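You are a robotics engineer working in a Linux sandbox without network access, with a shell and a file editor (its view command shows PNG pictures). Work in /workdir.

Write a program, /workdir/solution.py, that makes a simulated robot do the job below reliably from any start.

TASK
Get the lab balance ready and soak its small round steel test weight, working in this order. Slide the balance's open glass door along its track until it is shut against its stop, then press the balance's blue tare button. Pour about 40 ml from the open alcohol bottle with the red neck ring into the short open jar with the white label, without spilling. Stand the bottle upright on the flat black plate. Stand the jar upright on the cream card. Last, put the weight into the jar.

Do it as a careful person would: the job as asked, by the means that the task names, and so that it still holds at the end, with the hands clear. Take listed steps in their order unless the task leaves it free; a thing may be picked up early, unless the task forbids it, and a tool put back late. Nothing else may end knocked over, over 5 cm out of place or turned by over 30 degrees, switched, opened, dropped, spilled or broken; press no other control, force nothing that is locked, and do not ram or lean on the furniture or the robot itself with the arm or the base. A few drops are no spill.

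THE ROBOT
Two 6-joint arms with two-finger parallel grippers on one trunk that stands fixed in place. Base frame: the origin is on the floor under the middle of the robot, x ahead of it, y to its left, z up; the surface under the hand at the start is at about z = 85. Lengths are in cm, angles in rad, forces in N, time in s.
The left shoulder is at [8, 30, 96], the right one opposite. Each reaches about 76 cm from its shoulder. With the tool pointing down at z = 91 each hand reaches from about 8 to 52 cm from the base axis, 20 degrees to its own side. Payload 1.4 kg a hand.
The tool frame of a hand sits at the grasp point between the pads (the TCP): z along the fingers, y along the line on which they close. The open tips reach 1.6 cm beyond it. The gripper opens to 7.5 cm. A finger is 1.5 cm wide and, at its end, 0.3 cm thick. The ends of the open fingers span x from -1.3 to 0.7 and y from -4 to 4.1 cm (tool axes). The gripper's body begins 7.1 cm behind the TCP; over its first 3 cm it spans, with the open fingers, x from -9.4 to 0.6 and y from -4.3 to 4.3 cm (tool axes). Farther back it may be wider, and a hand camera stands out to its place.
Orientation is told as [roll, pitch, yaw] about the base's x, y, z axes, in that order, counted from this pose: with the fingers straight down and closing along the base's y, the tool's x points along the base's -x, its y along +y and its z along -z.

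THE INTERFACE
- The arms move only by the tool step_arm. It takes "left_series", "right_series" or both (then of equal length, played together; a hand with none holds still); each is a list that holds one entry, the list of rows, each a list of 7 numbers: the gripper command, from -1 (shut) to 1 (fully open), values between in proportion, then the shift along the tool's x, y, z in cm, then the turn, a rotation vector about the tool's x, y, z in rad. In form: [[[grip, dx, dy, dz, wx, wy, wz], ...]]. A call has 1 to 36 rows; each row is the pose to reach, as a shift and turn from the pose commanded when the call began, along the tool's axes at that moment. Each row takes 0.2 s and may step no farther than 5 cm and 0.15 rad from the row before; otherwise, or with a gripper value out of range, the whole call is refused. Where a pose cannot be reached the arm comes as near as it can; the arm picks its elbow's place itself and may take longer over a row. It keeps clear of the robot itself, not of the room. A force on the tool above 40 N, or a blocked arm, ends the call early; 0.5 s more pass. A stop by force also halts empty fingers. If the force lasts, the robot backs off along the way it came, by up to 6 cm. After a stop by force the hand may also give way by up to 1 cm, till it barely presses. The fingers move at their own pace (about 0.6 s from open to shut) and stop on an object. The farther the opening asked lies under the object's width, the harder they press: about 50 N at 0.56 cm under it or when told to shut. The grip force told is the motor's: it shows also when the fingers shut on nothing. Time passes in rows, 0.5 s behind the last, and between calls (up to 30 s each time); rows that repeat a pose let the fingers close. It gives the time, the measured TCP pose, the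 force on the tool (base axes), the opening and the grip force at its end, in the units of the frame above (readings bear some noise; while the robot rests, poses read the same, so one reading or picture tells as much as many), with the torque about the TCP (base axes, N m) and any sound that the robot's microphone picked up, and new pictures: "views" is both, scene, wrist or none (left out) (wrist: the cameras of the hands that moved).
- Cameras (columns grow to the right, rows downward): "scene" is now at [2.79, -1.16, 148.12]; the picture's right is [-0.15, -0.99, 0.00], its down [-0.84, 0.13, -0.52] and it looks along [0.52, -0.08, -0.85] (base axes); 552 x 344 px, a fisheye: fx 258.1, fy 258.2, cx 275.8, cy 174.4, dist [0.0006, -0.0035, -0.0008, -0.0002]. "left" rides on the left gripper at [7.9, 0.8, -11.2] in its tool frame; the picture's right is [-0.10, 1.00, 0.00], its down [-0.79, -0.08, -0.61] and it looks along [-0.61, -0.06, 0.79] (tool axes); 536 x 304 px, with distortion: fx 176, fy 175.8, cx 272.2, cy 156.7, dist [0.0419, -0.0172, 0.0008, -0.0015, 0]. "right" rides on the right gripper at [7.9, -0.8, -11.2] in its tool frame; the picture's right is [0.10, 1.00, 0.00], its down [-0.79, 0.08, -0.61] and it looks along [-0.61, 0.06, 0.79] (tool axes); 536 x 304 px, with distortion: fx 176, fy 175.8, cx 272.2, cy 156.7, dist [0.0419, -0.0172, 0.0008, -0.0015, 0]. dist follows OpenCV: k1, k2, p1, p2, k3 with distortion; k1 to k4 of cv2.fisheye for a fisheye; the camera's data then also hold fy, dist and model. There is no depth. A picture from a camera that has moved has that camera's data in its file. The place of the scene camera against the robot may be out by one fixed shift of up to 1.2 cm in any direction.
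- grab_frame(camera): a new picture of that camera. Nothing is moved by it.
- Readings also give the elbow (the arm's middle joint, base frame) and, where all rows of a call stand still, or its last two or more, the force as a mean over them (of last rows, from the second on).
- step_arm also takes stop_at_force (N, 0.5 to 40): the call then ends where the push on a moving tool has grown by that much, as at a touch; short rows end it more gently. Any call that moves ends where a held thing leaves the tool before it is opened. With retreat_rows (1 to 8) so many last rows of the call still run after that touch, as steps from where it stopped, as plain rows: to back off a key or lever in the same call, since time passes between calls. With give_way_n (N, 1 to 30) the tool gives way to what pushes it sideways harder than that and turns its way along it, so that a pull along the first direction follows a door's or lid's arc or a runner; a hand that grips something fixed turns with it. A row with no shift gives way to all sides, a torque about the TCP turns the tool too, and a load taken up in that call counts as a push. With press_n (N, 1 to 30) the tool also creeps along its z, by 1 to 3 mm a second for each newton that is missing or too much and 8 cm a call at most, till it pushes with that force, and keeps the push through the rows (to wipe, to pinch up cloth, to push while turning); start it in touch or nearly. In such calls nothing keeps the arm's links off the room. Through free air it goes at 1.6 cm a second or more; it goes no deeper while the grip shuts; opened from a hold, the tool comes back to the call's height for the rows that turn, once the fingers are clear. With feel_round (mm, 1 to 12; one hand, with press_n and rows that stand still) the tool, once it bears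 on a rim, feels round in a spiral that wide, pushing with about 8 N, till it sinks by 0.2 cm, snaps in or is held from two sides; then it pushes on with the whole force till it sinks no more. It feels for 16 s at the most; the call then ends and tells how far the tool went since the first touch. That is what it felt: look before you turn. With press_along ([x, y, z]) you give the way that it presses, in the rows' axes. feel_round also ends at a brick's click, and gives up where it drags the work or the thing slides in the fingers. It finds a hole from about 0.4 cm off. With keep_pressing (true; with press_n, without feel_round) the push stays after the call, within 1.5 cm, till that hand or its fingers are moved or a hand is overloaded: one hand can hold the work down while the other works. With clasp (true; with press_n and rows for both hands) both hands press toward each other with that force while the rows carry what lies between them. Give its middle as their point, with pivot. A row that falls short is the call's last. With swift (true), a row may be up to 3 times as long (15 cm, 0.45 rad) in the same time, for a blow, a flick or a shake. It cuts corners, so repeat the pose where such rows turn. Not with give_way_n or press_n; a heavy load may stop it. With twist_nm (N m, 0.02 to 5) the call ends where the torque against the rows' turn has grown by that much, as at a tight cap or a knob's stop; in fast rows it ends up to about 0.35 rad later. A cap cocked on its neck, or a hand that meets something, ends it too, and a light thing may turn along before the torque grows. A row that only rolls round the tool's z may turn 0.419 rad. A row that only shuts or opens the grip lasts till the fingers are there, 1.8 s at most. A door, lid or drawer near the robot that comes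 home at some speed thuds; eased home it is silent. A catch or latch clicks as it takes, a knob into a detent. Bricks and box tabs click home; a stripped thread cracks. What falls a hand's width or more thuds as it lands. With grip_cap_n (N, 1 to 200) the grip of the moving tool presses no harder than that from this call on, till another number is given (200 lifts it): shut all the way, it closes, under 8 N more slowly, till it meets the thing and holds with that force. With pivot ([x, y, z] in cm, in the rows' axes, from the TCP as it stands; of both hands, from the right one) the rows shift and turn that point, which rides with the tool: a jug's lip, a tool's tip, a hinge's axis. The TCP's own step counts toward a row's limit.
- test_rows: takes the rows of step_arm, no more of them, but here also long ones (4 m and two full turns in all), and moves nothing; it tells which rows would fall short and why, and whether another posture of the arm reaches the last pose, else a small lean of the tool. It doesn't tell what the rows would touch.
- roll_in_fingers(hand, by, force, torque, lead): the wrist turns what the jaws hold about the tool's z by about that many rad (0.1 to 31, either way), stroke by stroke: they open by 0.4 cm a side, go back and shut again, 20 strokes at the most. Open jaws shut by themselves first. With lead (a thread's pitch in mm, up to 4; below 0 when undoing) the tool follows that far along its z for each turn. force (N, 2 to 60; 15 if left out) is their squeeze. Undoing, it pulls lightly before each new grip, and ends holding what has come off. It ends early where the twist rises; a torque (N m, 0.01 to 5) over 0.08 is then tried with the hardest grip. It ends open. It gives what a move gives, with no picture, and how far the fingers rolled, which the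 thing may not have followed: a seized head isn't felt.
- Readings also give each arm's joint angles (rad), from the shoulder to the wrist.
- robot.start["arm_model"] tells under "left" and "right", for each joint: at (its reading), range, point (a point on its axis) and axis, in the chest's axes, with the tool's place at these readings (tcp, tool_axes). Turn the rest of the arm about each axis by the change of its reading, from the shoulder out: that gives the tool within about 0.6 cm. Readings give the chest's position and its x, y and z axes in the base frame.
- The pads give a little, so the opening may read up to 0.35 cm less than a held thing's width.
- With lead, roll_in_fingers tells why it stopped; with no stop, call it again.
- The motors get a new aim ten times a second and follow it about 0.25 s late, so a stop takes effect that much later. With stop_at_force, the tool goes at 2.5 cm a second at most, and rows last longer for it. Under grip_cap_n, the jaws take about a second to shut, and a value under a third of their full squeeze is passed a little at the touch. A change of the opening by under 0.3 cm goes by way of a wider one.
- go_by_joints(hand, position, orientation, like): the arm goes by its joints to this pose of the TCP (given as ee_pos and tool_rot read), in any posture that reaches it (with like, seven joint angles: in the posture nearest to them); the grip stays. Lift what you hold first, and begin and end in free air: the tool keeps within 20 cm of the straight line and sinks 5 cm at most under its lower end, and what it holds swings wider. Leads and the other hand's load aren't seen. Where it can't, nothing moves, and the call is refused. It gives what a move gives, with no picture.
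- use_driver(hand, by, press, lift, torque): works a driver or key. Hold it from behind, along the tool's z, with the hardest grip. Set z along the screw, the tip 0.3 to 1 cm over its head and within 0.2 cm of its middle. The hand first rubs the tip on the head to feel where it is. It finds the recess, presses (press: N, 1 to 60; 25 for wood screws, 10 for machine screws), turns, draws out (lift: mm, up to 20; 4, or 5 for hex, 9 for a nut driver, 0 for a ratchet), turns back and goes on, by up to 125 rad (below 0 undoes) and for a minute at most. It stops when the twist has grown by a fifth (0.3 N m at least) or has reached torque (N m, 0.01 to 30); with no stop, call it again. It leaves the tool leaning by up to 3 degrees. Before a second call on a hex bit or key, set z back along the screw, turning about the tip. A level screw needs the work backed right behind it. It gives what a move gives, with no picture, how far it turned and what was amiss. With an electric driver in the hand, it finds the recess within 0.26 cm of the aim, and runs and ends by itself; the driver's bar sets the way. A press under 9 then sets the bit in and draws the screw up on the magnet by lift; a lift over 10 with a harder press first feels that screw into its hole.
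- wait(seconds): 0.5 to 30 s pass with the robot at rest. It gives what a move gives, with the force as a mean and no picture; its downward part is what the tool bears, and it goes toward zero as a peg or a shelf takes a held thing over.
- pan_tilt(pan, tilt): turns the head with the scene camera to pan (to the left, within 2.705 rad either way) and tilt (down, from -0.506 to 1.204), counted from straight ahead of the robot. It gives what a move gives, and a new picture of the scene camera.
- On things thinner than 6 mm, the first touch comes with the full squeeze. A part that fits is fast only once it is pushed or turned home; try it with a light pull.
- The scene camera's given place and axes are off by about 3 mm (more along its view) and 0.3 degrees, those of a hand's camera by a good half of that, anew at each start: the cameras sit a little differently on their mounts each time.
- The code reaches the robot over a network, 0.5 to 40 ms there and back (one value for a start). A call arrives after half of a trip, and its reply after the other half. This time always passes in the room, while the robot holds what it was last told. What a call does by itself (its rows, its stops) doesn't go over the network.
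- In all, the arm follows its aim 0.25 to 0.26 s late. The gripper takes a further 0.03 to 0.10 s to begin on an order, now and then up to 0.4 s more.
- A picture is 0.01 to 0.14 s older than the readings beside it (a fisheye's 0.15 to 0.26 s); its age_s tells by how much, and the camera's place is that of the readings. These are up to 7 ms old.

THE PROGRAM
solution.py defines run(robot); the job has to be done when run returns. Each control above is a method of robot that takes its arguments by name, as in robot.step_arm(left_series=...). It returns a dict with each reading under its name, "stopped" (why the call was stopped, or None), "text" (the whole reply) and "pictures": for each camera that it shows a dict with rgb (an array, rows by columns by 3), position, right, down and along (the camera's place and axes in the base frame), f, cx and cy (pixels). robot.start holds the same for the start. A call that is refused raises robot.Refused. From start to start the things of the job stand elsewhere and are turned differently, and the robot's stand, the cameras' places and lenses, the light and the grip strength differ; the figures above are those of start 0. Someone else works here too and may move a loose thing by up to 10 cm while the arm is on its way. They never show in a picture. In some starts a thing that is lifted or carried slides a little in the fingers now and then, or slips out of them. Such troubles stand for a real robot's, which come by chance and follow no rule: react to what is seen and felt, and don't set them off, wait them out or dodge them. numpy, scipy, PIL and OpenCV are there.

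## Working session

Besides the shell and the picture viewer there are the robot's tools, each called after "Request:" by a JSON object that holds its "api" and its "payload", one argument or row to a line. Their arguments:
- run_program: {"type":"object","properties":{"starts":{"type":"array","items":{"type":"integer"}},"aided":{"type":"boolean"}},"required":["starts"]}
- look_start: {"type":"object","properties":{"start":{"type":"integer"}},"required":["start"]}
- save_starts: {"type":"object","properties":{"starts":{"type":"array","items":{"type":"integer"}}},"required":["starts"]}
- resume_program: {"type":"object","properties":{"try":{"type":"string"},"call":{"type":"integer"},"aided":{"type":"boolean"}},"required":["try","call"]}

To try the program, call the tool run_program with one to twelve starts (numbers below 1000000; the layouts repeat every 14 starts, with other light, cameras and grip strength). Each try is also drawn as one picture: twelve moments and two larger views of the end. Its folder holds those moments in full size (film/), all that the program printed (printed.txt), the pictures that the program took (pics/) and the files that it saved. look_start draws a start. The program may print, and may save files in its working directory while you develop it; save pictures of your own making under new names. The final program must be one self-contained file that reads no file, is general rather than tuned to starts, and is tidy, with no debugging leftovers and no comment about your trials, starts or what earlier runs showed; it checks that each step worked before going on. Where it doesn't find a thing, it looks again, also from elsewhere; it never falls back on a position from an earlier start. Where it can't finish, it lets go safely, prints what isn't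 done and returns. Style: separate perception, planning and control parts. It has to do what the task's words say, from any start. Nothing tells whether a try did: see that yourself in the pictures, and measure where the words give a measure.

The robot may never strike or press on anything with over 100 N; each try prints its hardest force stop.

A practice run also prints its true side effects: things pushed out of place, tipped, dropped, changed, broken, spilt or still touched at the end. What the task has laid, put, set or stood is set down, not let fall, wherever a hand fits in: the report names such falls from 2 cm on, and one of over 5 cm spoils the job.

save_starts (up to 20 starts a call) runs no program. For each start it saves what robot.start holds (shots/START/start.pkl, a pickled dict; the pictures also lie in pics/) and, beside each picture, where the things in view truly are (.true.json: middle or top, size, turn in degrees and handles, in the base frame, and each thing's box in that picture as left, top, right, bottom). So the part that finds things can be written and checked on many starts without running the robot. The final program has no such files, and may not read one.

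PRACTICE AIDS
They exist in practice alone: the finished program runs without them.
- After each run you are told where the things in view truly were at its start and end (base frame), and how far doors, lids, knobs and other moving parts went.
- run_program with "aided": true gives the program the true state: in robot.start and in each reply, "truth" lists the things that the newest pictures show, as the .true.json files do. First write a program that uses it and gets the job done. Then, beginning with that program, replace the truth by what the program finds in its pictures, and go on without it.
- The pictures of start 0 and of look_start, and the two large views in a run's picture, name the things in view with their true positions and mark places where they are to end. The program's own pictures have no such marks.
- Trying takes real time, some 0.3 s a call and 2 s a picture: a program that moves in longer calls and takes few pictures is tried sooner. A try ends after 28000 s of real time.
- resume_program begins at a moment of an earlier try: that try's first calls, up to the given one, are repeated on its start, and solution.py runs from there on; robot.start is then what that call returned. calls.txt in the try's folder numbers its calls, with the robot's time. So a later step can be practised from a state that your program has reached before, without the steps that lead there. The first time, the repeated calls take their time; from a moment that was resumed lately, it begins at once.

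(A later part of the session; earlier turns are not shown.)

```bash
cd /workdir; ls; ls dev; wc -l src/*
```

```text
build.sh
dev
pics
runs
shots
solution.py
src
start0
tab.py
L.py
P.py
V.py
b1.py
core.py
cov.py
cov2.py
data.py
dp.py
e1.py
e2.py
e3.py
e4.py
e5.py
ed.py
final_032.py
final_034.py
final_036.py
fs.py
g1.py
g10.py
g11.py
g2.py
g3.py
g4.py
g5.py
g6.py
g7.py
g8.py
g9.py
h1.py
h2.py
h3.py
h4.py
h5.py
h6.py
h7.py
j1.py
j2.py
job1.py
lg.sh
lib.py
logwrap.py
lv.py
lv2.py
lv3.py
lv4.py
lv5.py
ly.py
ly2.py
ly3.py
m1.py
old
ov.py
pp.py
r13.py
r2.py
rp.py
s1.py
s10.py
s11.py
s2.py
s3.py
s4.py
s5.py
s6.py
s7.py
s8.py
s9.py
src_025
src_031
src_034
src_035
src_036
t1.py
t10.py
t11.py
t12.py
t13.py
t14.py
t2.py
t3.py
t4.py
t5.py
t6.py
t7.py
t8.py
t9.py
top.py
top2.py
tr.py
v1.py
v2.py
view.py
x_edge.py
x_fetch.py
x_fric.py
x_grip.py
x_lying.py
x_measure.py
x_slide.py
x_topple.py
   207 src/0_base.py
    43 src/1a_camera.py
   127 src/1b_bodies.py
   168 src/1c_edges.py
    72 src/1d_belief.py
   175 src/1e_colours.py
   373 src/1f_scene.py
   189 src/2a_model.py
   391 src/2b_plan.py
   141 src/3_control.py
   571 src/4_job.py
  2457 total
```

```bash
cd /workdir; cat src/4_job.py
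```

```text
# ======================================================================================
# The job
# ======================================================================================

class Dropped(Failed):
    """The held thing has left the fingers, or has slid down in them onto the bench."""


class Worker:
    """Looks, moves, takes and sets down, using the three parts above."""

    HEAD_TILT = 0.85
    EMPTY = 0.3
    CARRYING_STEP = 4.0

    def __init__(self, robot):
        self.link = Link(robot)
        chest = np.array(robot.start["chest position"])
        self.scene = Scene({side: Kinematics(robot.start["arm_model"][side], chest) for side in SIDES},
                           {side: self.link.pose(side) for side in SIDES})
        self.arms = {side: Arm(self.link, self.scene.arms[side]) for side in SIDES}
        self.pan, self.calibrated, self.newest = 0.0, set(), {}
        self.origin = self.last_hold = None

    @property
    def world(self):
        return World(self.scene)

    @property
    def planner(self):
        return Planner(self.world)

    def place(self, name):
        return self.scene.thing(name).pose.p

    def hold(self, arm):
        """How this arm holds a thing, or None."""
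        held = self.scene.held
        if held and held.side == arm.side:
            return Hold.of(held.name, self.scene.thing(held.name).pose, arm.pose)
        return None

    def check_hold(self):
        """Raise Dropped if the opening or the newest picture tells of a slip since the last check."""
        if self.scene.held:
            arm = self.arms[self.scene.held.side]
            hold = self.hold(arm)
            (opening, foot), self.last_hold = self.last_hold, (arm.opening, hold.foot)
            height = hold.height(arm.pose) if arm.pose.R[2] @ hold.axis > 0.93 else np.inf
            if (arm.opening < self.EMPTY or (opening - arm.opening > 0.4 and height < 4)
                    or (norm(hold.foot - foot) > 0.8 and height < 0.7)):
                raise Dropped(f"the {hold.name} slipped out of the fingers")

    def picture(self, source):
        self.check_hold()
        return Look(source, self.link.call("grab_frame", camera=source)["pictures"][source])

    def look(self, source):
        """Observe with a camera, unless that was done since the robot last moved."""
        key = source, self.link.readings["time"]
        if key not in self.newest:
            self.newest = {key: self.picture(source)}
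            self.scene.observe(self.newest[key])
            self.check_hold()
            self.scene.find_moved(self.newest[key])
        return self.newest[key]

    def head_pictures(self):
        """Pictures from the head's camera: straight at the bench first, then turned other ways."""
        for turn, tilt in ((0, 0), (-0.35, -0.1), (0.35, -0.1), (0, 0.2)):
            reply = self.link.call("pan_tilt", pan=self.pan + turn, tilt=self.HEAD_TILT + tilt)
            yield Look("scene", reply["pictures"]["scene"])

    def face_bench(self):
        if norm(np.array(self.link.readings["head pan, tilt"]) - (self.pan, self.HEAD_TILT)) > 0.05:
            self.link.call("pan_tilt", pan=self.pan, tilt=self.HEAD_TILT)

    def survey(self):
        """Take the hands up and out of the view, and find the things."""
        for arm in self.arms.values():
            start = level(arm.pose.p)
            arm.move(Pose(start + UP * (BENCH + 12.5), arm.pose.R),
                     Pose(start + (-10, 0, BENCH + 16), aim(0, 28 * DEG)), speed=18.0)
            arm.follow(sweep(arm.kinematics, arm.pose, parked(arm.kinematics)), speed=18.0)
        self.pan = mat_bearing(next(self.head_pictures()).view)
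        for look in self.head_pictures():
            self.scene.survey(look)
            if set(TEMPLATES) - set(self.scene.rests) <= {"beaker"}:
                break
        self.face_bench()
        if "balance" not in self.scene.rests:
            raise Failed("the balance cannot be found")

    def search(self, name):
        """Look for a thing all over the bench, with the head's camera and then with the hands'."""
        known = name in self.scene.rests
        around = self.place(name if known else "balance")
        for arm in self.arms.values():
            self.withdraw(arm, BENCH + 18)
        found = any(self.scene.find(look, name, around, radius)
                    for look in self.head_pictures() for radius in ((14.0, 35.0) if known else (80.0,)))
        self.face_bench()
        for arm in sorted(self.arms.values(), key=lambda arm: norm(arm.kinematics.base - around)):
            for pose in [] if found or self.hold(arm) else self.planner.lookouts(arm.side, around):
                self.travel(self.ready(arm.side), pose)
                look = self.look(arm.side)
                if self.scene.find(look, name, around, 25.0):
                    return
        if not found:
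            raise Failed(f"the {name} cannot be found")

    def confirm(self, name, arm=None):
        """Whether a thing is still in its place. If it is not, it is found anew."""
        if name not in self.scene.rests:
            self.search(name)
            return False
        before, looks = self.place(name), []
        for source in ([arm.side] if arm else []) + ["scene"]:
            looks.append(self.look(source))
            if looks[-1].seen[name]:
                break
        else:
            if arm and looks[0].seen[name] is False and self.scene.find(looks[0], name, before):
                self.scene.observe(looks[0])
            elif any(look.seen[name] is False for look in looks):
                self.search(name)
                return False
            else:
                self.scene.find(looks[-1], name, before, elsewhere=True)
        return norm(self.place(name) - before) < 1.5

    def inspect_weight(self):
        """See from near by whether the weight stands or lies, and which way."""
        for _ in range(3):
            plan = self.planner.near_look(self.place("weight"))
            if plan is None:
                raise Failed("the weight is out of reach")
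            arm = self.ready(plan.side)
            self.open_hand(arm, GRIPS["weight"][0])
            self.travel(arm, near_look_pose(self.place("weight"), plan.R))
            if self.scene.find(self.look(arm.side), "weight", self.place("weight"), 8.0):
                return
            self.search("weight")
        raise Failed("the weight cannot be seen from near by")

    def open_hand(self, arm, width):
        """Set the empty fingers to a width, drawing them back first if they would have little room."""
        if self.planner.room(arm.side, through(arm.pose, arm.pose), width).min() < 2 and width > arm.opening + 0.5:
            arm.move(self.planner.escape(arm.side, arm.pose, arm.opening), speed=8.0)
        arm.set_opening(width)

    def travel(self, arm, goal, watched=None, lowest=0.0):
        """Go to a pose by a free way; False if, seen from on the way, the watched thing has moved."""
        for _ in range(4):
            hold = self.hold(arm)
            path = self.planner.route(arm.side, arm.pose, goal, arm.opening, hold, lowest)
            if path is None:
                arm.move(self.planner.escape(arm.side, arm.pose, arm.opening, hold), speed=6.0)
                continue
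            to_go = lengths_along(path)[-1] - lengths_along(path)
            halts = [np.argmax(to_go < rest) for rest in (18, 8) if watched and to_go[0] > rest + 5]
            for first, last in zip([0] + halts, halts + [len(to_go)]):
                if first and not self.confirm(watched, arm):
                    return False
                part = at(path, slice(first, last + 1))
                arrived = self._carry(arm, part) if hold else arm.follow(part, 18.0, 0.7)
                if not arrived:
                    break
            if arrived or norm(arm.pose.p - goal.p) < 1.5:
                return True
        raise Failed(f"the {arm.side} hand cannot get to where it is needed")

    def _carry(self, arm, path):
        """Follow a path with a thing; a vessel goes in short steps, lest it slide down and be dragged unseen."""
        gone = lengths_along(path)
        steps = 1 if self.scene.held.name == "weight" else int(gone[-1] / self.CARRYING_STEP) + 1
        halts = sorted(set(np.searchsorted(gone, np.arange(1, steps) * gone[-1] / steps)) - {len(gone) - 1})
        for first, last in zip([0] + halts, halts + [len(gone)]):
            if first:
                self.look(arm.side)
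            arrived = arm.follow(at(path, slice(first, last + 1)), 8.0, 0.45)
            self.check_hold()
            if not arrived:
                return False
        return True

    def align(self, arm, goal, watched=None, tolerance=0.2):
        """Bring the tool to goal() by turns of moving and looking; False if the watched thing has moved."""
        for _ in range(3):
            arm.settle(goal(), 0.7 * tolerance, tries=3)
            if not watched:
                self.look(arm.side)
            elif not self.confirm(watched, arm):
                return False
            if norm(arm.pose.p - goal().p) < tolerance:
                break
        return norm(arm.pose.p - goal().p) < 3 * tolerance

    def _over_origin(self, arm, height):
        """The pose that has the held thing so high over the spot from which it was taken."""
        hold, (spot, R) = self.hold(arm), self.origin
        return hold.over(spot + height * UP, R if hold.name == "weight" else hold.upright(bearing(R[:, 2])))

    def withdraw(self, arm, lowest=0.0):
        """Take an arm out of the way: to where it waits, or with a thing to where that was taken."""
        hold = self.hold(arm)
        goal = self._over_origin(arm, CARRYING_HEIGHTS[hold.name]) if hold else parked(arm.kinematics)
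        if norm(arm.pose.p - goal.p) + 10 * norm(rotvec(arm.pose.R @ goal.R.T)) > 3:
            self.travel(arm, goal, lowest=0.0 if hold else lowest)

    def ready(self, side):
        """The arm of this side, with the other out of its way and its errors known."""
        arm = self.arms[side]
        for other in self.arms.values():
            if other is not arm and not self.hold(other):
                self.withdraw(other)
        if side not in self.calibrated:
            good = 0
            for pose in self.planner.lookouts(side, self.place("balance")):
                self.travel(arm, pose)
                good += self.scene.calibrate(self.picture(side))
                if good == 2:
                    break
            if not good:
                raise Failed(f"the {side} hand's camera does not show the things where they should be")
            self.calibrated.add(side)
        return arm

    def holding(self, name, *uses):
        """The arm that holds a thing, which is picked up first if need be, in a way that suits these uses."""
        for attempt in range(9):
            if self.scene.held:
                return self.arms[self.scene.held.side]
            if name == "weight" and (attempt or name in self.scene.handled):
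                self.inspect_weight()
            else:
                self.confirm(name)
            toppled = lies(self.scene.thing(name).pose)
            grasp = None if toppled else self.planner.take(name, uses)
            remedy = None if grasp else Planner.righting if toppled else Planner.fetching
            grasp = grasp or self.planner.take(name, [remedy])
            if grasp is None:
                raise Failed(f"no hand can take the {name} in a way that serves")
            arm = self.ready(grasp.side)
            self.open_hand(arm, GRIPS[name][0])
            if self.travel(arm, shifted(grasp.near, self.place(name) - grasp.foot), name):
                self._grip(arm, name, grasp)
            if remedy and self.scene.held:
                self._resettle(arm, remedy)
        raise Failed(f"the {name} could not be picked up")

    def _resettle(self, arm, remedy):
        """Set the held thing down as remedy(planner, side, hold) plans, so that it can be taken in a better way."""
        plan = remedy(self.planner, arm.side, self.hold(arm))
        if plan is not None:
            self.origin = Pose(plan.spot, plan.R)
        self.empty_hands()

    def _grip(self, arm, name, grasp):
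        """Slide the fingers round a thing, shut them and lift it; the hand goes back if that fails."""
        def goal(share):
            return shifted(between(grasp.near, grasp.pose, share), self.place(name) - grasp.foot)

        if not self.align(arm, partial(goal, 0), name, 0.4):
            return
        near = goal(0)
        if all(self.align(arm, partial(goal, share), name) for share in (0.5, 1)) and self._shut_on(arm, name):
            self.origin = Pose(level(self.place(name)) + BENCH * UP, arm.pose.R)
            self.scene.take(arm.side, name)
            self.last_hold = arm.opening, self.hold(arm).foot
            arm.move(shifted(arm.pose, CARRYING_HEIGHTS[name] * UP), speed=4.0, force=UP * LOADS[name])
            self.look(arm.side)
        elif norm(arm.pose.p - near.p) < 12:
            arm.move(near, speed=6.0)

    def _shut_on(self, arm, name):
        """Shut the fingers on a thing; False, with the fingers open again, if they do not stop at its width."""
        toppled = lies(self.scene.thing(name).pose)
        for _ in range(3):
            arm.set_opening(0, grip_cap_n=SQUEEZES[name])
            miss = arm.opening - (2 * SHAPES[name].radius if toppled else WIDTHS[name])
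            if -0.8 < miss < 0.45:
                return True
            arm.set_opening(GRIPS[name][0])
            if name != "weight" or toppled or miss < 0:
                break
            # The tips have met the weight's body instead of its head.
            arm.move(shifted(arm.pose, 0.25 * UP), speed=2.0)
        return False

    def set_down(self, arm, pose):
        """Lower the held thing, which pose(height) has so high over its place; let go and draw the hand back."""
        name = self.scene.held.name
        self.align(arm, partial(pose, 0.7), tolerance=0.25)
        for depth in (0.2, 0.6, 1.2):
            arm.move(pose(-depth), speed=2.0, force=(0, 0, 0))
            self.look(arm.side)
            if arm.pose.p[2] < pose(0.3).p[2]:
                break
        self.scene.release(0.25)
        arm.move(arm.pose, fresh=True)
        arm.set_opening(GRIPS[name][0])
        arm.move(backed_off(name, shifted(arm.pose, 0.2 * UP)), speed=5.0)

    def empty_hands(self):
        """Put what is held back where it was taken."""
        self.check_hold()
        if self.scene.held:
            arm = self.arms[self.scene.held.side]
            self.withdraw(arm)
            self.set_down(arm, partial(self._over_origin, arm))

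    def recover(self):
        """After a slip: let go of the thing, draw the hand back and find the thing again."""
        arm, name = self.arms[self.scene.held.side], self.scene.held.name
        self.scene.release(1.5)
        if arm.opening > self.EMPTY:
            arm.move(arm.pose, force=(0, 0, 0), fresh=True)
            arm.set_opening(GRIPS[name][0])
        clear = shifted(arm.pose, 6 * UP) if name == "weight" else backed_off(name, arm.pose)
        for _ in range(3):
            if arm.move(clear, speed=5.0, force=(0, 0, 0), fresh=True):
                break
        self.search(name)

    def persist(self, step):
        """Do a step, beginning it anew after each slip."""
        for _ in range(5):
            try:
                return step()
            except Dropped:
                self.recover()
        raise Failed("things keep slipping out of the fingers")

    def stand_down(self):
        """Set down what is held, and take both hands clear of the bench."""
        self.empty_hands()
        for arm in self.arms.values():
            self.withdraw(arm)


class Job(Worker):
    """The steps of the task. Each checks its result, tries again if need be, and raises Failed at last."""

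    def shut_door(self):
        for _ in range(4):
            plan = self.planner.door()
            if plan is None:
                raise Failed("no hand reaches the door's knob")
            arm = self.ready(plan.side)
            if self._push_door(arm, plan.R):
                return
        raise Failed("the door does not stay shut")

    def _push_door(self, arm, R):
        def pose(behind, out):
            """Behind the knob as it stands now."""
            return behind_knob(self.world.balance, R, self.world.balance.gap + behind, out)

        def at_stop(short, out=0.0):
            return behind_knob(self.world.balance, R, short, out)

        arm.set_opening(3.0)
        self.travel(arm, pose(1.2, 6))
        self.align(arm, partial(pose, 1.2, 5), tolerance=0.6)
        self.align(arm, partial(pose, 1.2, 2.5), tolerance=0.3)
        arm.set_opening(0)
        self.align(arm, partial(pose, 1.2, 0))
        along = self.world.balance.axes[:, 0]
        if self.world.balance.gap > 2.5:
            arm.move(at_stop(2.0), speed=4.0)
            self.scene.expect_gap((at_stop(0).p - arm.pose.p) @ along, 0.4)
            self.look(arm.side)
        arm.move(at_stop(0.8), speed=1.0)
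        arm.move(at_stop(-0.2), speed=0.35)
        arm.move(at_stop(-0.2), speed=0.4, force=2.5 * along)
        short = (at_stop(0).p - arm.pose.p) @ along
        stopped = abs(short) < 0.7
        self.scene.expect_gap(0, 0.3 if stopped else 3.0)
        arm.move(at_stop(short + 0.3), speed=3.0, force=(0, 0, 0), fresh=True)
        arm.move(at_stop(short + 1.0, 0.2), at_stop(short + 1.2, 5), speed=5.0)
        arm.set_opening(3.0)
        for source in (arm.side, "scene"):
            if self.look(source).seen.get("knob"):
                return stopped and self.world.balance.gap < 0.4
        self.scene.expect_gap(Balance.TRACK / 2, 3.0)
        self.withdraw(arm)
        return self.look("scene").seen.get("knob") and self.world.balance.gap < 0.4

    def tare(self):
        for force in (4.5, 5.5, 6.5, 8.0):
            plan = self.planner.button()
            if plan is None:
                raise Failed("no hand reaches the tare button")
            if self._press_button(self.ready(plan.side), plan.R, force):
                return
        raise Failed("the tare button does not click")

    def _press_button(self, arm, R, force):
        def pose(height):
            return over_button(self.world.balance, R, height)

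        normal = self.world.balance.axes @ Balance.PANEL_NORMAL
        arm.set_opening(3.0)
        self.travel(arm, pose(4))
        self.align(arm, partial(pose, 4), tolerance=0.6)
        self.align(arm, partial(pose, 2), tolerance=0.25)
        arm.set_opening(0)
        aligned, clicks = self.align(arm, partial(pose, 0.9), tolerance=0.17), self.link.clicks
        if aligned:
            arm.move(pose(-0.2), speed=1.5)
            arm.move(pose(-0.2), speed=2.0, force=-force * normal)
            arm.move(pose(0.3), speed=4.0, force=(0, 0, 0), fresh=True)
        arm.move(pose(4), speed=6.0)
        return self.link.clicks > clicks

    def pour(self):
        self.confirm("jar")
        self.confirm("plate")
        for _ in range(6):
            arm = self.holding("bottle", Planner.pour, Planner.placing)
            hold = self.hold(arm)
            plan = self._holds_well(arm, hold) and self.planner.pour(arm.side, hold)
            if not plan:
                self.empty_hands()
            elif self.travel(arm, plan.pose(hold, self.place("jar"), 0.0), "jar"):
                poured, jar = self._pour_out(arm, plan, hold)
                if self._tilt() > 10 * DEG:
                    self._tip(arm, plan, jar, 0.0, 0.5)
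                if poured:
                    return
        raise Failed("the bottle's lip could not be brought over the jar")

    def _holds_well(self, arm, planned):
        """Whether the fingers still have the bottle by its belly, about as it was planned for."""
        hold = self.hold(arm)
        return (arm.opening > WIDTHS["bottle"] - 0.6 and -hold.foot @ hold.axis < 9.6
                and norm(hold.foot - planned.foot) < 1.2)

    def _tilt(self):
        return np.arccos(self.scene.thing("bottle").pose.R[2, 2].clip(-1, 1))

    def _tip(self, arm, plan, jar, tilt, spin):
        path = plan.pose(self.hold(arm), jar, np.linspace(self._tilt(), tilt, 16))
        arm.follow(blended(arm.pose, path), 6.0, spin)

    def _pour_out(self, arm, plan, planned):
        """Tip the bottle until it can keep no more than is to stay in it. Tells whether it did, and over what place."""
        def pose(tilt):
            return plan.pose(self.hold(arm), self.place("jar"), tilt)

        for tilt, tolerance in ((0, 0.8), (35, 0.6), (55, 0.35), (71, 0.2)):
            jar = self.place("jar")
            self._tip(arm, plan, jar, tilt * DEG, 0.35)
            if not (self.align(arm, partial(pose, tilt * DEG), "jar", tolerance) and self._holds_well(arm, planned)):
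                return False, jar
        goal = FIRST_DROP + AMOUNT / POURED_PER_TILT
        for _ in range(6):
            self._tip(arm, plan, self.place("jar"), min(goal, max(self._tilt() + 3 * DEG, FIRST_DROP + 2 * DEG)), 0.05)
            self.look(arm.side)
            if self._tilt() > goal - 0.3 * DEG:
                self.link.call("wait", seconds=4.0)
                self.look(arm.side)
                if self._tilt() > goal - 0.5 * DEG:
                    break
        poured = (self._tilt() - FIRST_DROP) * POURED_PER_TILT
        if abs(poured - AMOUNT) > 10:
            print(f"About {poured:.0f} ml were poured, not {AMOUNT:.0f}.")
        return True, self.place("jar")

    def stand(self, name):
        """Stand a thing on the middle of its support."""
        support = SUPPORTS[name]
        for _ in range(6):
            self.confirm(support)
            if not self.scene.held:
                self.confirm(name)
                if self._stands(name):
                    return
            arm = self.holding(name, Planner.placing)
            plan = self.planner.placing(arm.side, self.hold(arm))
            if plan is None:
                self.empty_hands()
                continue

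            def pose(height):
                return self.hold(arm).standing(self.world.top(support) + height * UP, plan.heading)

            above = partial(pose, CARRYING_HEIGHTS[name])
            if self.travel(arm, above(), support) and self.align(arm, above, support, 0.4):
                self.set_down(arm, pose)
                if self.confirm(name, arm) and self._stands(name):
                    return
        raise Failed(f"the {name} does not stand on the {support}")

    def _stands(self, name):
        off = within(self.scene.thing(SUPPORTS[name]).pose, self.place(name))[:2]
        return (abs(off) < np.array(FLATS[SUPPORTS[name]][:2]) / 2 - SHAPES[name].radius + 0.8).all()

    def soak(self):
        for _ in range(5):
            if not self._stands("jar"):
                self.empty_hands()
                self.stand("jar")
            arm = self.holding("weight", Planner.dipping)
            plan = self.planner.dipping(arm.side, self.hold(arm))
            if plan is None:
                self.empty_hands()
            elif self._dip(arm, plan):
                return
        raise Failed("the weight could not be lowered into the jar")

    def _dip(self, arm, plan):
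        """Carry the weight low to the jar, lift it over the rim, lower it as far as the fingers fit, and let go."""
        def pose(share):
            return between(*plan.poses(self.hold(arm), self.place("jar")), share)

        beside = self.planner.beside_jar(arm.side, self.hold(arm), arm.pose, plan.R)
        if beside is not None and not (self.travel(arm, beside, "jar") and self.confirm("jar", arm)):
            return False
        self.travel(arm, pose(0))
        above = pose(0)
        try:
            inside = all(self.align(arm, partial(pose, share), "jar", 0.18) for share in (0, 0.25, 0.65, 1))
        except Dropped:
            # From over the mouth, it can only have fallen into the jar.
            inside = norm(level(self.place("weight") - self.place("jar"))) < 1
            if not inside:
                raise
        if inside:
            self._let_go_in_jar(arm)
        if norm(level(arm.pose.p - above.p)) < 3:
            arm.move(Pose(level(arm.pose.p) + UP * above.p[2], arm.pose.R), speed=4.0)
        return inside

    def _let_go_in_jar(self, arm):
        """Open no wider than needed and shut again, so that the fingers do not catch in the mouth."""
        self.scene.forget("weight")
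        self.scene.jolt("jar")
        for wider in (0.4, 0.7, 1.0):
            arm.set_opening(WIDTHS["weight"] + wider)
            arm.set_opening(0)
            if arm.opening < self.EMPTY:
                return
        raise Failed("the weight sticks to the fingers")

    def review(self):
        """With the hands clear, see that the bottle and the jar are still where they belong."""
        self.stand_down()
        for name in SUPPORTS:
            self.confirm(name)
            if not self._stands(name):
                self.stand(name)


def run(robot):
    job = Job(robot)
    steps = [("find the things", job.survey), ("shut the door", job.shut_door), ("tare the balance", job.tare),
             ("pour the alcohol", job.pour), ("stand the bottle on the plate", partial(job.stand, "bottle")),
             ("stand the jar on the card", partial(job.stand, "jar")), ("put the weight into the jar", job.soak),
             ("check the result", job.review)]
    try:
        while steps:
            job.persist(steps[0][1])
            steps.pop(0)
    except Exception as failure:
        print(f"Stopped, as {failure}. Not done: {'; '.join(name for name, _ in steps)}.")
    try:
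        job.persist(job.stand_down)
    except Exception as failure:
        print(f"The hands may not be clear, as {failure}.")
```

```bash
cd /workdir; cat src/1f_scene.py; cat dev/x_edge.py; cat dev/V.py
```

```text
def spreads(turn, shift):
    return np.r_[np.full(3, turn * DEG), np.full(3, shift)]


def adjusted(belief, frame, name):
    """A frame moved by a small unknown turn and shift along its own axes."""
    change, (p, R) = belief[name], frame.pose
    return Frame(joined(frame.pose, Pose(change[3:], rot(change[:3]))),
                 frame.effects + [(name, np.vstack([turns(p, R.T), slides(R.T)]))])


class TrueArm:
    """Where an arm truly is: its readings, with what the belief holds of their errors."""

    OFFSETS = np.array([0.4, 0.35, 0.15, 2.3, 1.9, 2.4]) * DEG
    SAG = np.array([0, 0.95, 1.4, 1.5, 8.5, 0]) * 1e-2 * DEG
    HAND_MIDDLE = np.array([-3.0, 0.0, -12.0])
    DRIFT = spreads(0.12, 0.12)

    def __init__(self, belief, side, kinematics, reading):
        self.belief, self.side, self.kinematics = belief, side, kinematics
        self.reading, self.opening = reading, OPEN
        belief.reset((side, "base"), 0, spreads(0.55, 1.0))
        belief.reset((side, "offsets"), 0, self.OFFSETS)
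        belief.reset((side, "drift"), 0, self.DRIFT)
        belief.reset((side, "mount"), 0, spreads(0.17, 0.17))
        # The readings are calibrated to give the tool's place, though not its turn, in the first posture.
        tool = self.tool()
        gains = belief.motions(tool.effects, tool.pose.p)[3:]
        belief.learn(gains, np.eye(3) / 0.5 ** 2, (reading.p - tool.pose.p) / 0.5 ** 2, 0)

    def note(self, reading, opening):
        """Take in new readings; the farther the arm has moved, the less is known of their error."""
        keep = np.exp(-norm(self.kinematics.joints(reading) - self.kinematics.joints(self.reading)) / 0.3)
        self.belief.loosen((self.side, "drift"), self.DRIFT * np.sqrt(1 - keep ** 2), keep)
        self.reading, self.opening = reading, opening

    def tool(self, reading=None):
        """The frame of the tool when the readings give this pose."""
        reading, kinematics = reading or self.reading, self.kinematics
        joints = kinematics.joints(reading)
        plain, points, axes = kinematics.forward(joints)
        sag = self.SAG * (np.cross(axes, carried(plain, self.HAND_MIDDLE) - points) @ -UP)
        bent, points, axes = kinematics.forward(joints + sag + self.belief[self.side, "offsets"])
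        base = adjusted(self.belief, Frame(Pose(kinematics.base, np.eye(3)), []), (self.side, "base"))
        pose = joined(base.pose, shifted(joined(bent, relative(plain, reading)), -kinematics.base))
        frame = Frame(pose, base.effects + [((self.side, "offsets"), turns(points, axes))])
        return adjusted(self.belief, frame, (self.side, "drift"))

    def reading_for(self, pose):
        """What the readings give when the tool truly has this pose."""
        reading = pose
        for _ in range(3):
            reading = joined(reading, relative(self.tool(reading).pose, pose))
        return reading

    def camera(self, view):
        tool = self.tool()
        frame = Frame(joined(tool.pose, relative(self.reading, view.pose)), tool.effects)
        return adjusted(self.belief, frame, (self.side, "mount"))

    def bodies(self):
        pose = self.tool().pose
        return [(hand_body(self.opening), pose), (forearm_body(self.kinematics.posture(pose)[1]), STANDING)]


Held = namedtuple("Held", "side name pose")


class Look:
    """One picture, from the camera named source; seen tells of each thing whether it was in its place."""

    def __init__(self, source, picture):
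        self.source, self.view = source, View(picture)
        self.edges, self.seen = Edges(self.view), {}


class Scene:
    """Estimates from the pictures where the things, the hands and the cameras truly are."""

    def __init__(self, kinematics, readings):
        self.belief = Belief()
        self.belief.reset("head", 0, spreads(0.35, 0.6))
        self.arms = {side: TrueArm(self.belief, side, kinematics[side], readings[side]) for side in SIDES}
        self.rests, self.handled = {}, set()
        self.held = self.bench = self.clutter = None

    def resting(self):
        """The names of the known things that are in no hand."""
        return [name for name in self.rests if not (self.held and name == self.held.name)]

    def camera(self, look):
        if look.source in SIDES:
            return self.arms[look.source].camera(look.view)
        return adjusted(self.belief, Frame(look.view.pose, []), "head")

    def _on_plate(self, name):
        """1 for a round thing that rests on the plate, 0 for any other, and between for one that leans on its edge."""
        if name not in SHAPES or name not in self.resting() or "plate" not in self.rests:
            return 0.0
        local, foot = within(self.thing("plate").pose, level(self.belief[name])), SHAPES[name].radius_at(0)
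        half = np.array(FLATS["plate"][:2]) / 2
        return np.interp(box_distance(local[:2], -half, half), (-0.4, foot - 0.2, foot + 0.3), (1, 0.5, 0))

    def thing(self, name):
        if self.held and name == self.held.name:
            tool = adjusted(self.belief, self.arms[self.held.side].tool(), "held")
            return Frame(joined(tool.pose, self.held.pose), tool.effects)
        owner = "balance" if name in ("button", "knob") else name
        x, y, yaw = self.belief[owner]
        pose = Pose(np.array([x, y, BENCH + self._on_plate(name) * FLATS["plate"][2]]), rot(UP * yaw))
        effects = [(owner, np.vstack([slides(np.eye(3)[:2]), turns(pose.p, UP[None])]))]
        if name == "knob":
            pose = shifted(pose, -self.belief["gap"] * pose.R[:, 0])
            effects.append(("gap", slides(-pose.R.T[:1])))
        return Frame(joined(pose, self.rests[owner]), effects)

    def expect(self, name, place, spread, rest=STANDING):
        """Believe a thing to be at place (x, y, yaw), resting on the bench in this way."""
        self.belief.reset(name, place, (spread, spread, 5 * DEG))
        self.rests[name] = rest

    def expect_gap(self, gap, spread):
        """Believe the door to stand open by so much."""
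        self.belief.reset("gap", gap, [spread])

    def take(self, side, name):
        """The thing is now between the pads, which have centred it."""
        thing = relative(self.arms[side].tool().pose, self.thing(name).pose)
        square = swing(thing.R[:, 2], unit(thing.R[:, 2] * (1, 0, 1)))
        self.held = Held(side, name, Pose(square @ thing.p * (1, 0, 1), square @ thing.R))
        self.belief.reset("held", 0, (0.4 * DEG, 0.6 * DEG, 0.4 * DEG, 0.1, 0.05, 0.1))
        self.handled.add(name)

    def release(self, spread):
        """The held thing now rests about below where it was held."""
        name, pose = self.held.name, self.thing(self.held.name).pose
        self.held = None
        if name == "weight" and lies(pose):
            self.expect(name, (*(pose.p + WEIGHT_MIDDLE * pose.R[:, 2])[:2], bearing(pose.R[:, 2])), spread, LYING)
        else:
            self.expect(name, (*pose.p[:2], 0), spread)

    def forget(self, name):
        """The thing is no longer in a hand or on the bench."""
        self.held = None if self.held and self.held.name == name else self.held
        self.rests.pop(name, None)

    def jolt(self, name):
        """A knock may have shifted this thing a little, and its support with it."""
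        self.belief.loosen(name, (1.2, 1.2, 0))
        self.belief.loosen(SUPPORTS[name], (0.7, 0.7, 4 * DEG))

    def _solids(self, but):
        """The arms and the things that can hide another."""
        names = {"balance", "bottle", "jar", "weight"} & set(self.rests) - {but}
        return ([(BODIES[name], self.thing(name).pose) for name in names]
                + [body for arm in self.arms.values() for body in arm.bodies()])

    def _orient(self, look):
        """Learn the camera's turn from upright lines and from those along the bench and the balance."""
        camera, ends = self.camera(look), look.edges.segments()
        far = camera.pose.p + 150 * look.view.sights(ends.mean(1)) @ camera.pose.R.T
        others = [(BODIES[name], self.thing(name).pose) for name in FLATS if name in self.rests]
        for body, pose in self._solids("balance") + others:
            free = ~body.covers(within(pose, camera.pose.p), within(pose, far), 0.5)
            ends, far = ends[free], far[free]
        if len(ends) >= 8:
            gains = np.vstack([self.belief.gains(camera.effects)[:3], self.belief.gains([("room", [[1.0]])]),
                               self.belief.gains([("balance", UP[:, None])])])
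            doubt = np.eye(5) * (0.15 * DEG) ** 2
            directions = [self.belief["room"][0], self.belief["balance"][2]]
            evidence = fit_directions(ends, directions, self.belief.about(gains) + doubt, look.view, camera.pose)
            self.belief.learn(gains, *evidence, doubt)

    def _match(self, look, name, loose=0):
        """Fit a thing near its believed place, loosened by these spreads; also gives a way to learn from it."""
        camera = self.camera(look)
        if name == "fingers":
            arm = self.arms[look.source]
            thing, body = arm.tool(), fingertips_body(arm.opening)
        else:
            thing, body = self.thing(name), BODIES[name]
        solids = self._solids("balance" if name in ("button", "knob") else name)

        def hidden(points):
            if name == "fingers":
                return within(thing.pose, points)[:, 2] < -1.3
            return np.any([solid.covers(within(pose, camera.pose.p), within(pose, points), 0.15)
                           for solid, pose in solids], 0)

        fit = OutlineFit(look.edges, camera.pose, body, thing.pose, hidden)
        gains = self.belief.motions(thing.effects, fit.middle) - self.belief.motions(camera.effects, fit.middle)
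        doubt = np.diag(spreads(0.1 + body.error / body.size / DEG, body.error + 0.3 / fit.scale) ** 2)
        if 0 < self._on_plate(name) < 1:
            doubt += np.diag(np.square([3.5 * DEG, 3.5 * DEG, 0, 0, 0, 0.1]))
        match = fit.match(self.belief.about(gains) + doubt + np.diag(np.zeros(6) + np.square(loose)))
        if name in SHAPES:
            # The edges of glass and of bright steel tell little of a thing's size, and so of its range.
            doubt[3:, 3:] += 0.025 ** 2 * np.outer(fit.middle - camera.pose.p, fit.middle - camera.pose.p)
        return match, lambda: self.belief.learn(gains, match.information, match.pull, doubt)

    def _fits(self, name, match):
        return match.quality > LEAST_QUALITY["lying weight" if name == "weight" and lies(match.pose) else name]

    def _sight(self, look, name):
        """Whether a thing is in its place (None if too little of it would show), learning from it if so."""
        match, learn = self._match(look, name)
        if self._fits(name, match) and match.shown > 0.25:
            learn()
            return True
        return False if match.shown > 0.55 else None

    def _sight_held(self, look):
        """Like _sight, for the held thing, which may have slid in the fingers."""
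        name, tool = self.held.name, self.arms[self.held.side].tool().pose
        before, body = self.thing(name).pose, BODIES[name]
        firm, learn = self._match(look, name)
        downward = np.r_[spreads(4, 0.1)[:5], 0.4 + 0.25 * body.size]
        for slide, margin in ((downward, 0.07), (spreads(7, 0.7), 0.15)):
            loose = self._match(look, name, slide)[0] if firm.quality < 0.92 - margin else firm
            if loose.quality > max(firm.quality + margin, LEAST_QUALITY[name]) and (
                    norm(carried(loose.pose, body.middle) - carried(before, body.middle)) > 0.25
                    or norm(loose.pose.R[:, 2] - before.R[:, 2]) > 0.25 / body.size):
                self.held = self.held._replace(pose=relative(tool, loose.pose))
                self.belief.reset("held", 0, spreads(2, 0.2))
                firm, learn = self._match(look, name)
        if firm.quality <= LEAST_QUALITY[name] and name != "weight" and self._find_in_hand(look):
            firm, learn = self._match(look, name)
        if firm.quality > LEAST_QUALITY[name]:
            learn()
        return firm.quality > LEAST_QUALITY[name]

    def _find_in_hand(self, look):
        """Search for the held thing where it would be if it had slid far down and swung."""
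        held, tool, matches = self.held, self.arms[self.held.side].tool().pose, []
        pose, pads = joined(tool, held.pose), tool.R[:, 1]
        for drop, pitch, roll in product((1.0, 2.2, 3.4), (-14, 0, 14), (-10, 0, 10)):
            turn = rot((pitch * pads + roll * np.cross(pads, UP)) * DEG)
            foot = pose.p - drop * UP
            self.held = held._replace(pose=relative(tool, Pose(tool.p + turn @ (foot - tool.p), turn @ pose.R)))
            matches.append(self._match(look, held.name, spreads(5, 0.6))[0])
        best = max(matches, key=lambda match: match.quality * (match.shown > 0.5))
        found = best.shown > 0.5 and best.quality > LEAST_QUALITY[held.name] + 0.1
        self.held = held._replace(pose=relative(tool, best.pose)) if found else held
        if found:
            self.belief.reset("held", 0, spreads(2, 0.2))
        return found

    def _dipping(self):
        """Whether the held thing hangs in the jar, whose glass and label make its outline deceptive."""
        if self.held.name != "weight":
            return False
        foot = within(self.thing("jar").pose, self.thing("weight").pose.p)
        return norm(foot[:2]) < MOUTH_RADIUS and foot[2] < SHAPES["jar"].height - 0.8

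    def observe(self, look):
        """Learn from all that a picture shows of the things that are known."""
        holds = self.held and self.held.side == look.source
        if look.source in SIDES and not holds and self.arms[look.source].opening > 2.5:
            self._sight(look, "fingers")
        if holds and not self._dipping():
            look.seen[self.held.name] = self._sight_held(look)
        self._orient(look)
        eye, balance = self.camera(look).pose.p, self.thing("balance").pose
        names = sorted(self.resting(), key=lambda name: norm(self.thing(name).pose.p - eye) + 99 * (name == "beaker"))
        if unit(within(balance, eye) - Balance.BUTTON) @ Balance.PANEL_NORMAL > 0.35:
            names.append("button")
        if within(balance, eye)[1] > Balance.KNOB_SHUT[1]:
            names.append("knob")
        for name in names:
            if name in self.rests:
                self.belief.loosen(name, (0.02, 0.02, 0.03 * DEG))
            look.seen[name] = self._sight(look, name)

    def calibrate(self, look):
        """Observe with a hand's camera whose error is little known, but only if the things then fit."""
        belief = self.belief.copy()
        self.observe(look)
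        seen = [answer for name, answer in look.seen.items() if answer is not None and name != "beaker"]
        good = sum(seen) >= max(2, 0.7 * len(seen))
        if not good:
            self.belief.restore(belief)
        return good

    def _materials(self, look, but):
        """The picture's colour classes, with the known things and all beside the bench counted as clear."""
        camera, view = self.camera(look).pose, look.view
        classes = colour_classes(view, camera)
        flats = [(BODIES[name], self.thing(name).pose) for name in FLATS if name in self.rests and name != but]
        known = np.max([silhouette(view, camera, body, pose) for body, pose in self._solids(but) + flats], 0)
        known = cv2.dilate(known, np.ones((3, 3), np.uint8))
        rays = view.sights(np.moveaxis(np.indices(view.size), 0, -1)).swapaxes(0, 1) @ camera.R.T
        spots = camera.p + rays * ((BENCH - camera.p[2]) / np.minimum(rays[..., 2:], -0.01))
        beside = np.zeros_like(known) if self.bench is None else ~self.bench.holds(spots)
        explained = np.float32(known | beside)
        for material in ("white", "grey", "steel", "glint"):
            classes[material] *= 1 - 0.5 * explained
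        return dict(classes, clear=np.maximum(classes["mat"], 0.8 * explained))

    def _vacant(self, name, feet):
        """Whether the other things leave room for a thing at each of these places."""
        vacant = np.ones(len(feet), bool)
        for other in set(self.rests) & {"balance", "bottle", "jar", "beaker"} - {name} if name in SHAPES else ():
            local = within(self.thing(other).pose, feet + 4 * UP)
            vacant &= ~np.any([part.holds(local, SHAPES[name].radius - 0.8) for part in BODIES[other].parts], 0)
        return vacant

    def _possible(self, look, name, feet):
        """Those of these places on the bench where the picture could show the thing."""
        feet = feet[self.bench.holds(feet, 2.5) & self._vacant(name, feet)]
        if name == "weight":
            # Much else looks like a small grey blob, so keep to the hands' reach and to what was free mat.
            feet = feet[np.min([norm(feet - arm.kinematics.base) for arm in self.arms.values()], 0) < 67]
            if look.source == "scene" and name in self.rests and self.clutter:
                feet = feet[self.clutter.distance(feet + UP) > 0.5]
        return feet

    def find(self, look, name, around=None, radius=14.0, elsewhere=False):
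        """Search a picture for a thing: all over the bench, round a point, or there but not at it."""
        camera, template, by_hand = self.camera(look).pose, TEMPLATES[name], look.source in SIDES
        feet = self._possible(look, name, bench_grid(np.array([35.0, 0, 0]), 80, template.step) if around is None
                              else bench_grid(around, radius, template.step))
        classes, belief, rests, options = self._materials(look, name), self.belief.copy(), dict(self.rests), []
        for spot, score in likely_places(look.view, camera, classes, template, feet):
            if score < template.least - 0.2 * by_hand or (elsewhere and norm(spot[:2] - around[:2]) < 2.5):
                continue
            postures = [(spot + (0, 0, yaw * DEG), STANDING) for yaw in (range(-12, 13, 3) if template.span else [0])]
            if name == "weight" and score > template.least and (by_hand or name in self.handled):
                postures.append((lying_place(look.view, camera, classes, spot), LYING))
            for place, rest in postures:
                self.expect(name, place, 0.4 * template.step + 0.3, rest)
                match = self._match(look, name)[0]
                if self._fits(name, match) and match.shown > 0.4 and self._vacant(name, match.pose.p[None])[0]:
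                    options.append((score + match.quality, place, rest))
        if not options:
            self.belief.restore(belief)
            self.rests = rests
            return False
        _, place, rest = max(options, key=lambda option: option[0])
        self.expect(name, place, 0.4 * template.step + 0.3, rest)
        learn = self._match(look, name)[1]
        self.belief.loosen(name, (4, 4, 10 * DEG))
        learn()
        look.seen[name] = True
        return True

    def find_moved(self, look):
        """Search an observed picture for the loose things that were not in their places."""
        by_hand = look.source in SIDES
        for name in self.resting():
            if look.seen[name] is False and (name in ("bottle", "jar") if by_hand else name != "balance"):
                self.find(look, name, self.thing(name).pose.p, 4.0 if by_hand else 14.0)
        if "beaker" not in self.rests and not by_hand:
            self.find(look, "beaker")

    def survey(self, look):
        """Find in a picture of the head's camera what is not known yet."""
        camera = self.camera(look).pose
        corners = mat_corners(look.view, camera, colour_classes(look.view, camera))
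        self.bench = Convex(corners if self.bench is None else np.vstack([corners, self.bench.corners]))
        for name in TEMPLATES:
            if name not in self.rests:
                self.find(look, name)
        if "room" not in self.belief and "balance" in self.rests:
            self.belief.reset("room", main_direction(look.edges, camera), [1.5 * DEG])
            self.expect_gap(0.7 * Balance.TRACK, 3.0)
        if "balance" in self.rests:
            self.observe(look)
            camera = self.camera(look).pose
            self.clutter = Clutter(look.view, camera, self._materials(look, None), self.bench)


def run(robot):
    """stages: the bottle let go on the plate's edge, the weight toppled on the card by the jar"""
    job = Job(robot); job.survey(); rng = np.random.default_rng(int(abs(job.place("bottle")[0]) * 1000))
    def truth(name):
        return [(t['centre'], t['tilt']) for t in LOG[-1][1].get('truth', []) if t['name'] == _NAMES[name]]
    def edge(d):
        arm = job.holding("bottle")
        plate, half = job.scene.thing("plate").pose, np.array(FLATS["plate"][:2]) / 2
        for _ in range(40):
            k, s = rng.integers(2), rng.choice((-1, 1)); local = np.r_[rng.uniform(-0.7, 0.7, 2) * half, 0]; local[k] = s * (half[k] + d)
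            foot = carried(plate, local)
            plan = job.scene.bench.depth(foot) > 6 and job.planner._standing(arm.side, job.hold(arm), foot)
            if plan and plan.score > 1.2: break
        else:
            print('no edge spot'); return
        pose = lambda h: job.hold(arm).standing(foot + h * UP, plan.heading)
        job.travel(arm, pose(2.2)); job.align(arm, partial(pose, 0.8), tolerance=0.3)
        arm.set_opening(7.5); job.recover(); job.look("scene")
        print('edge', round(d, 1), truth('bottle'), job.place('bottle').round(1))
    def topple():
        arm = job.holding("weight")
        hold, pl, jar, opts = job.hold(arm), job.planner, job.place("jar"), []
        r = rng.uniform(5.5, 7.5)
        for spot in jar + circle(r, 0, 12):
            if job.scene.bench.depth(spot) < 5: continue
            card = box_distance(within(job.scene.thing("card").pose, spot)[:2], -np.array([5.25, 3.7]), np.array([5.25, 3.7]))
            for (h, off), d in product(pl.headings(arm.side, spot, 60, 30), range(-60, 61, 30)):
                R = rot(np.cross(UP, compass(bearing(jar - spot) + d * DEG)) * 50 * DEG) @ hold.upright(h)
                pose = hold.over(spot + 0.3 * UP, R)
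                if pl.room(arm.side, through(pose, shifted(pose, 3 * UP)), 4.0, skip=("weight",)).min() > 0.8:
                    opts.append((abs(d) / 30 + off / 60 + card + rng.uniform(0, 1.5), spot, R))
        if not opts:
            print('no topple spot'); return
        _, spot, R = min(opts, key=lambda o: o[0])
        job.origin = Pose(spot, R); job.withdraw(arm)
        arm.move(hold.over(spot + 0.6 * UP, R), speed=3.0); arm.set_opening(4.0)
        try: job.recover()
        finally: job.look("scene"); print('toppled', truth('weight'), 'jar', truth('jar'), job.place('weight').round(1))
    try:
        for step in (partial(edge, rng.uniform(-2, -0.2)), partial(edge, rng.uniform(0.2, 2.4)), job.pour, partial(job.stand, "bottle"),
                     partial(job.stand, "jar"), topple, job.soak, job.review):
            job.persist(step)
    except Failed as f:
        print("FAILED", f)
    finally:
        job.stand_down()
# V.py RUN ncols scale name|- idx...   overlays of the logged estimates (name: crop round that thing)
from g1 import *
def load(run):
    d=sorted(glob.glob(f'/workdir/runs/{run}*'))[0]; L=pickle.load(open(d+'/log.pkl','rb')); last=None
    for i,(t,r,a) in enumerate(L):
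        if 'left_ee_pos' in r: last=r
        r['_readings']=last if last is not r else None
        for p in (r.get('pictures') or {}).values():
            if p.get('rgb') is None: p['rgb']=cv2.imdecode(p['png'],1)
    return L
def draw(L,i,sc,name,w=420,h=460,marks=True):
    t,r,a=L[i]; k,p=list(r['pictures'].items())[0]; v=View(p); im=big(v,sc); e=r.get('est')
    if e:
        cam=Pose(*e['camera'])
        for n,q in e['things'].items():
            if marks: overlay(im,v,cam,BODIES[n],Pose(*q),sc,{True:(0,255,0),False:(0,0,255),None:(0,200,255)}[e['seen'].get(n)])
    if name!='-' and e: im=cut(im,v,v.pixels(within(cam,carried(Pose(*e['things'][name]),BODIES[name].middle))),sc,w,h)
    elif k!='scene': im=np.ascontiguousarray(im[::-1,::-1])
    cv2.putText(im,'%d %s'%(i,t[-40:]),(4,14),0,.45,(0,255,255),1,cv2.LINE_AA); return im
if __name__=='__main__':
    L=load(sys.argv[1]); sc=float(sys.argv[3])
    grid([draw(L,abs(int(i)),sc,sys.argv[4],marks=int(i)>0) for i in sys.argv[5:]],int(sys.argv[2]))
```

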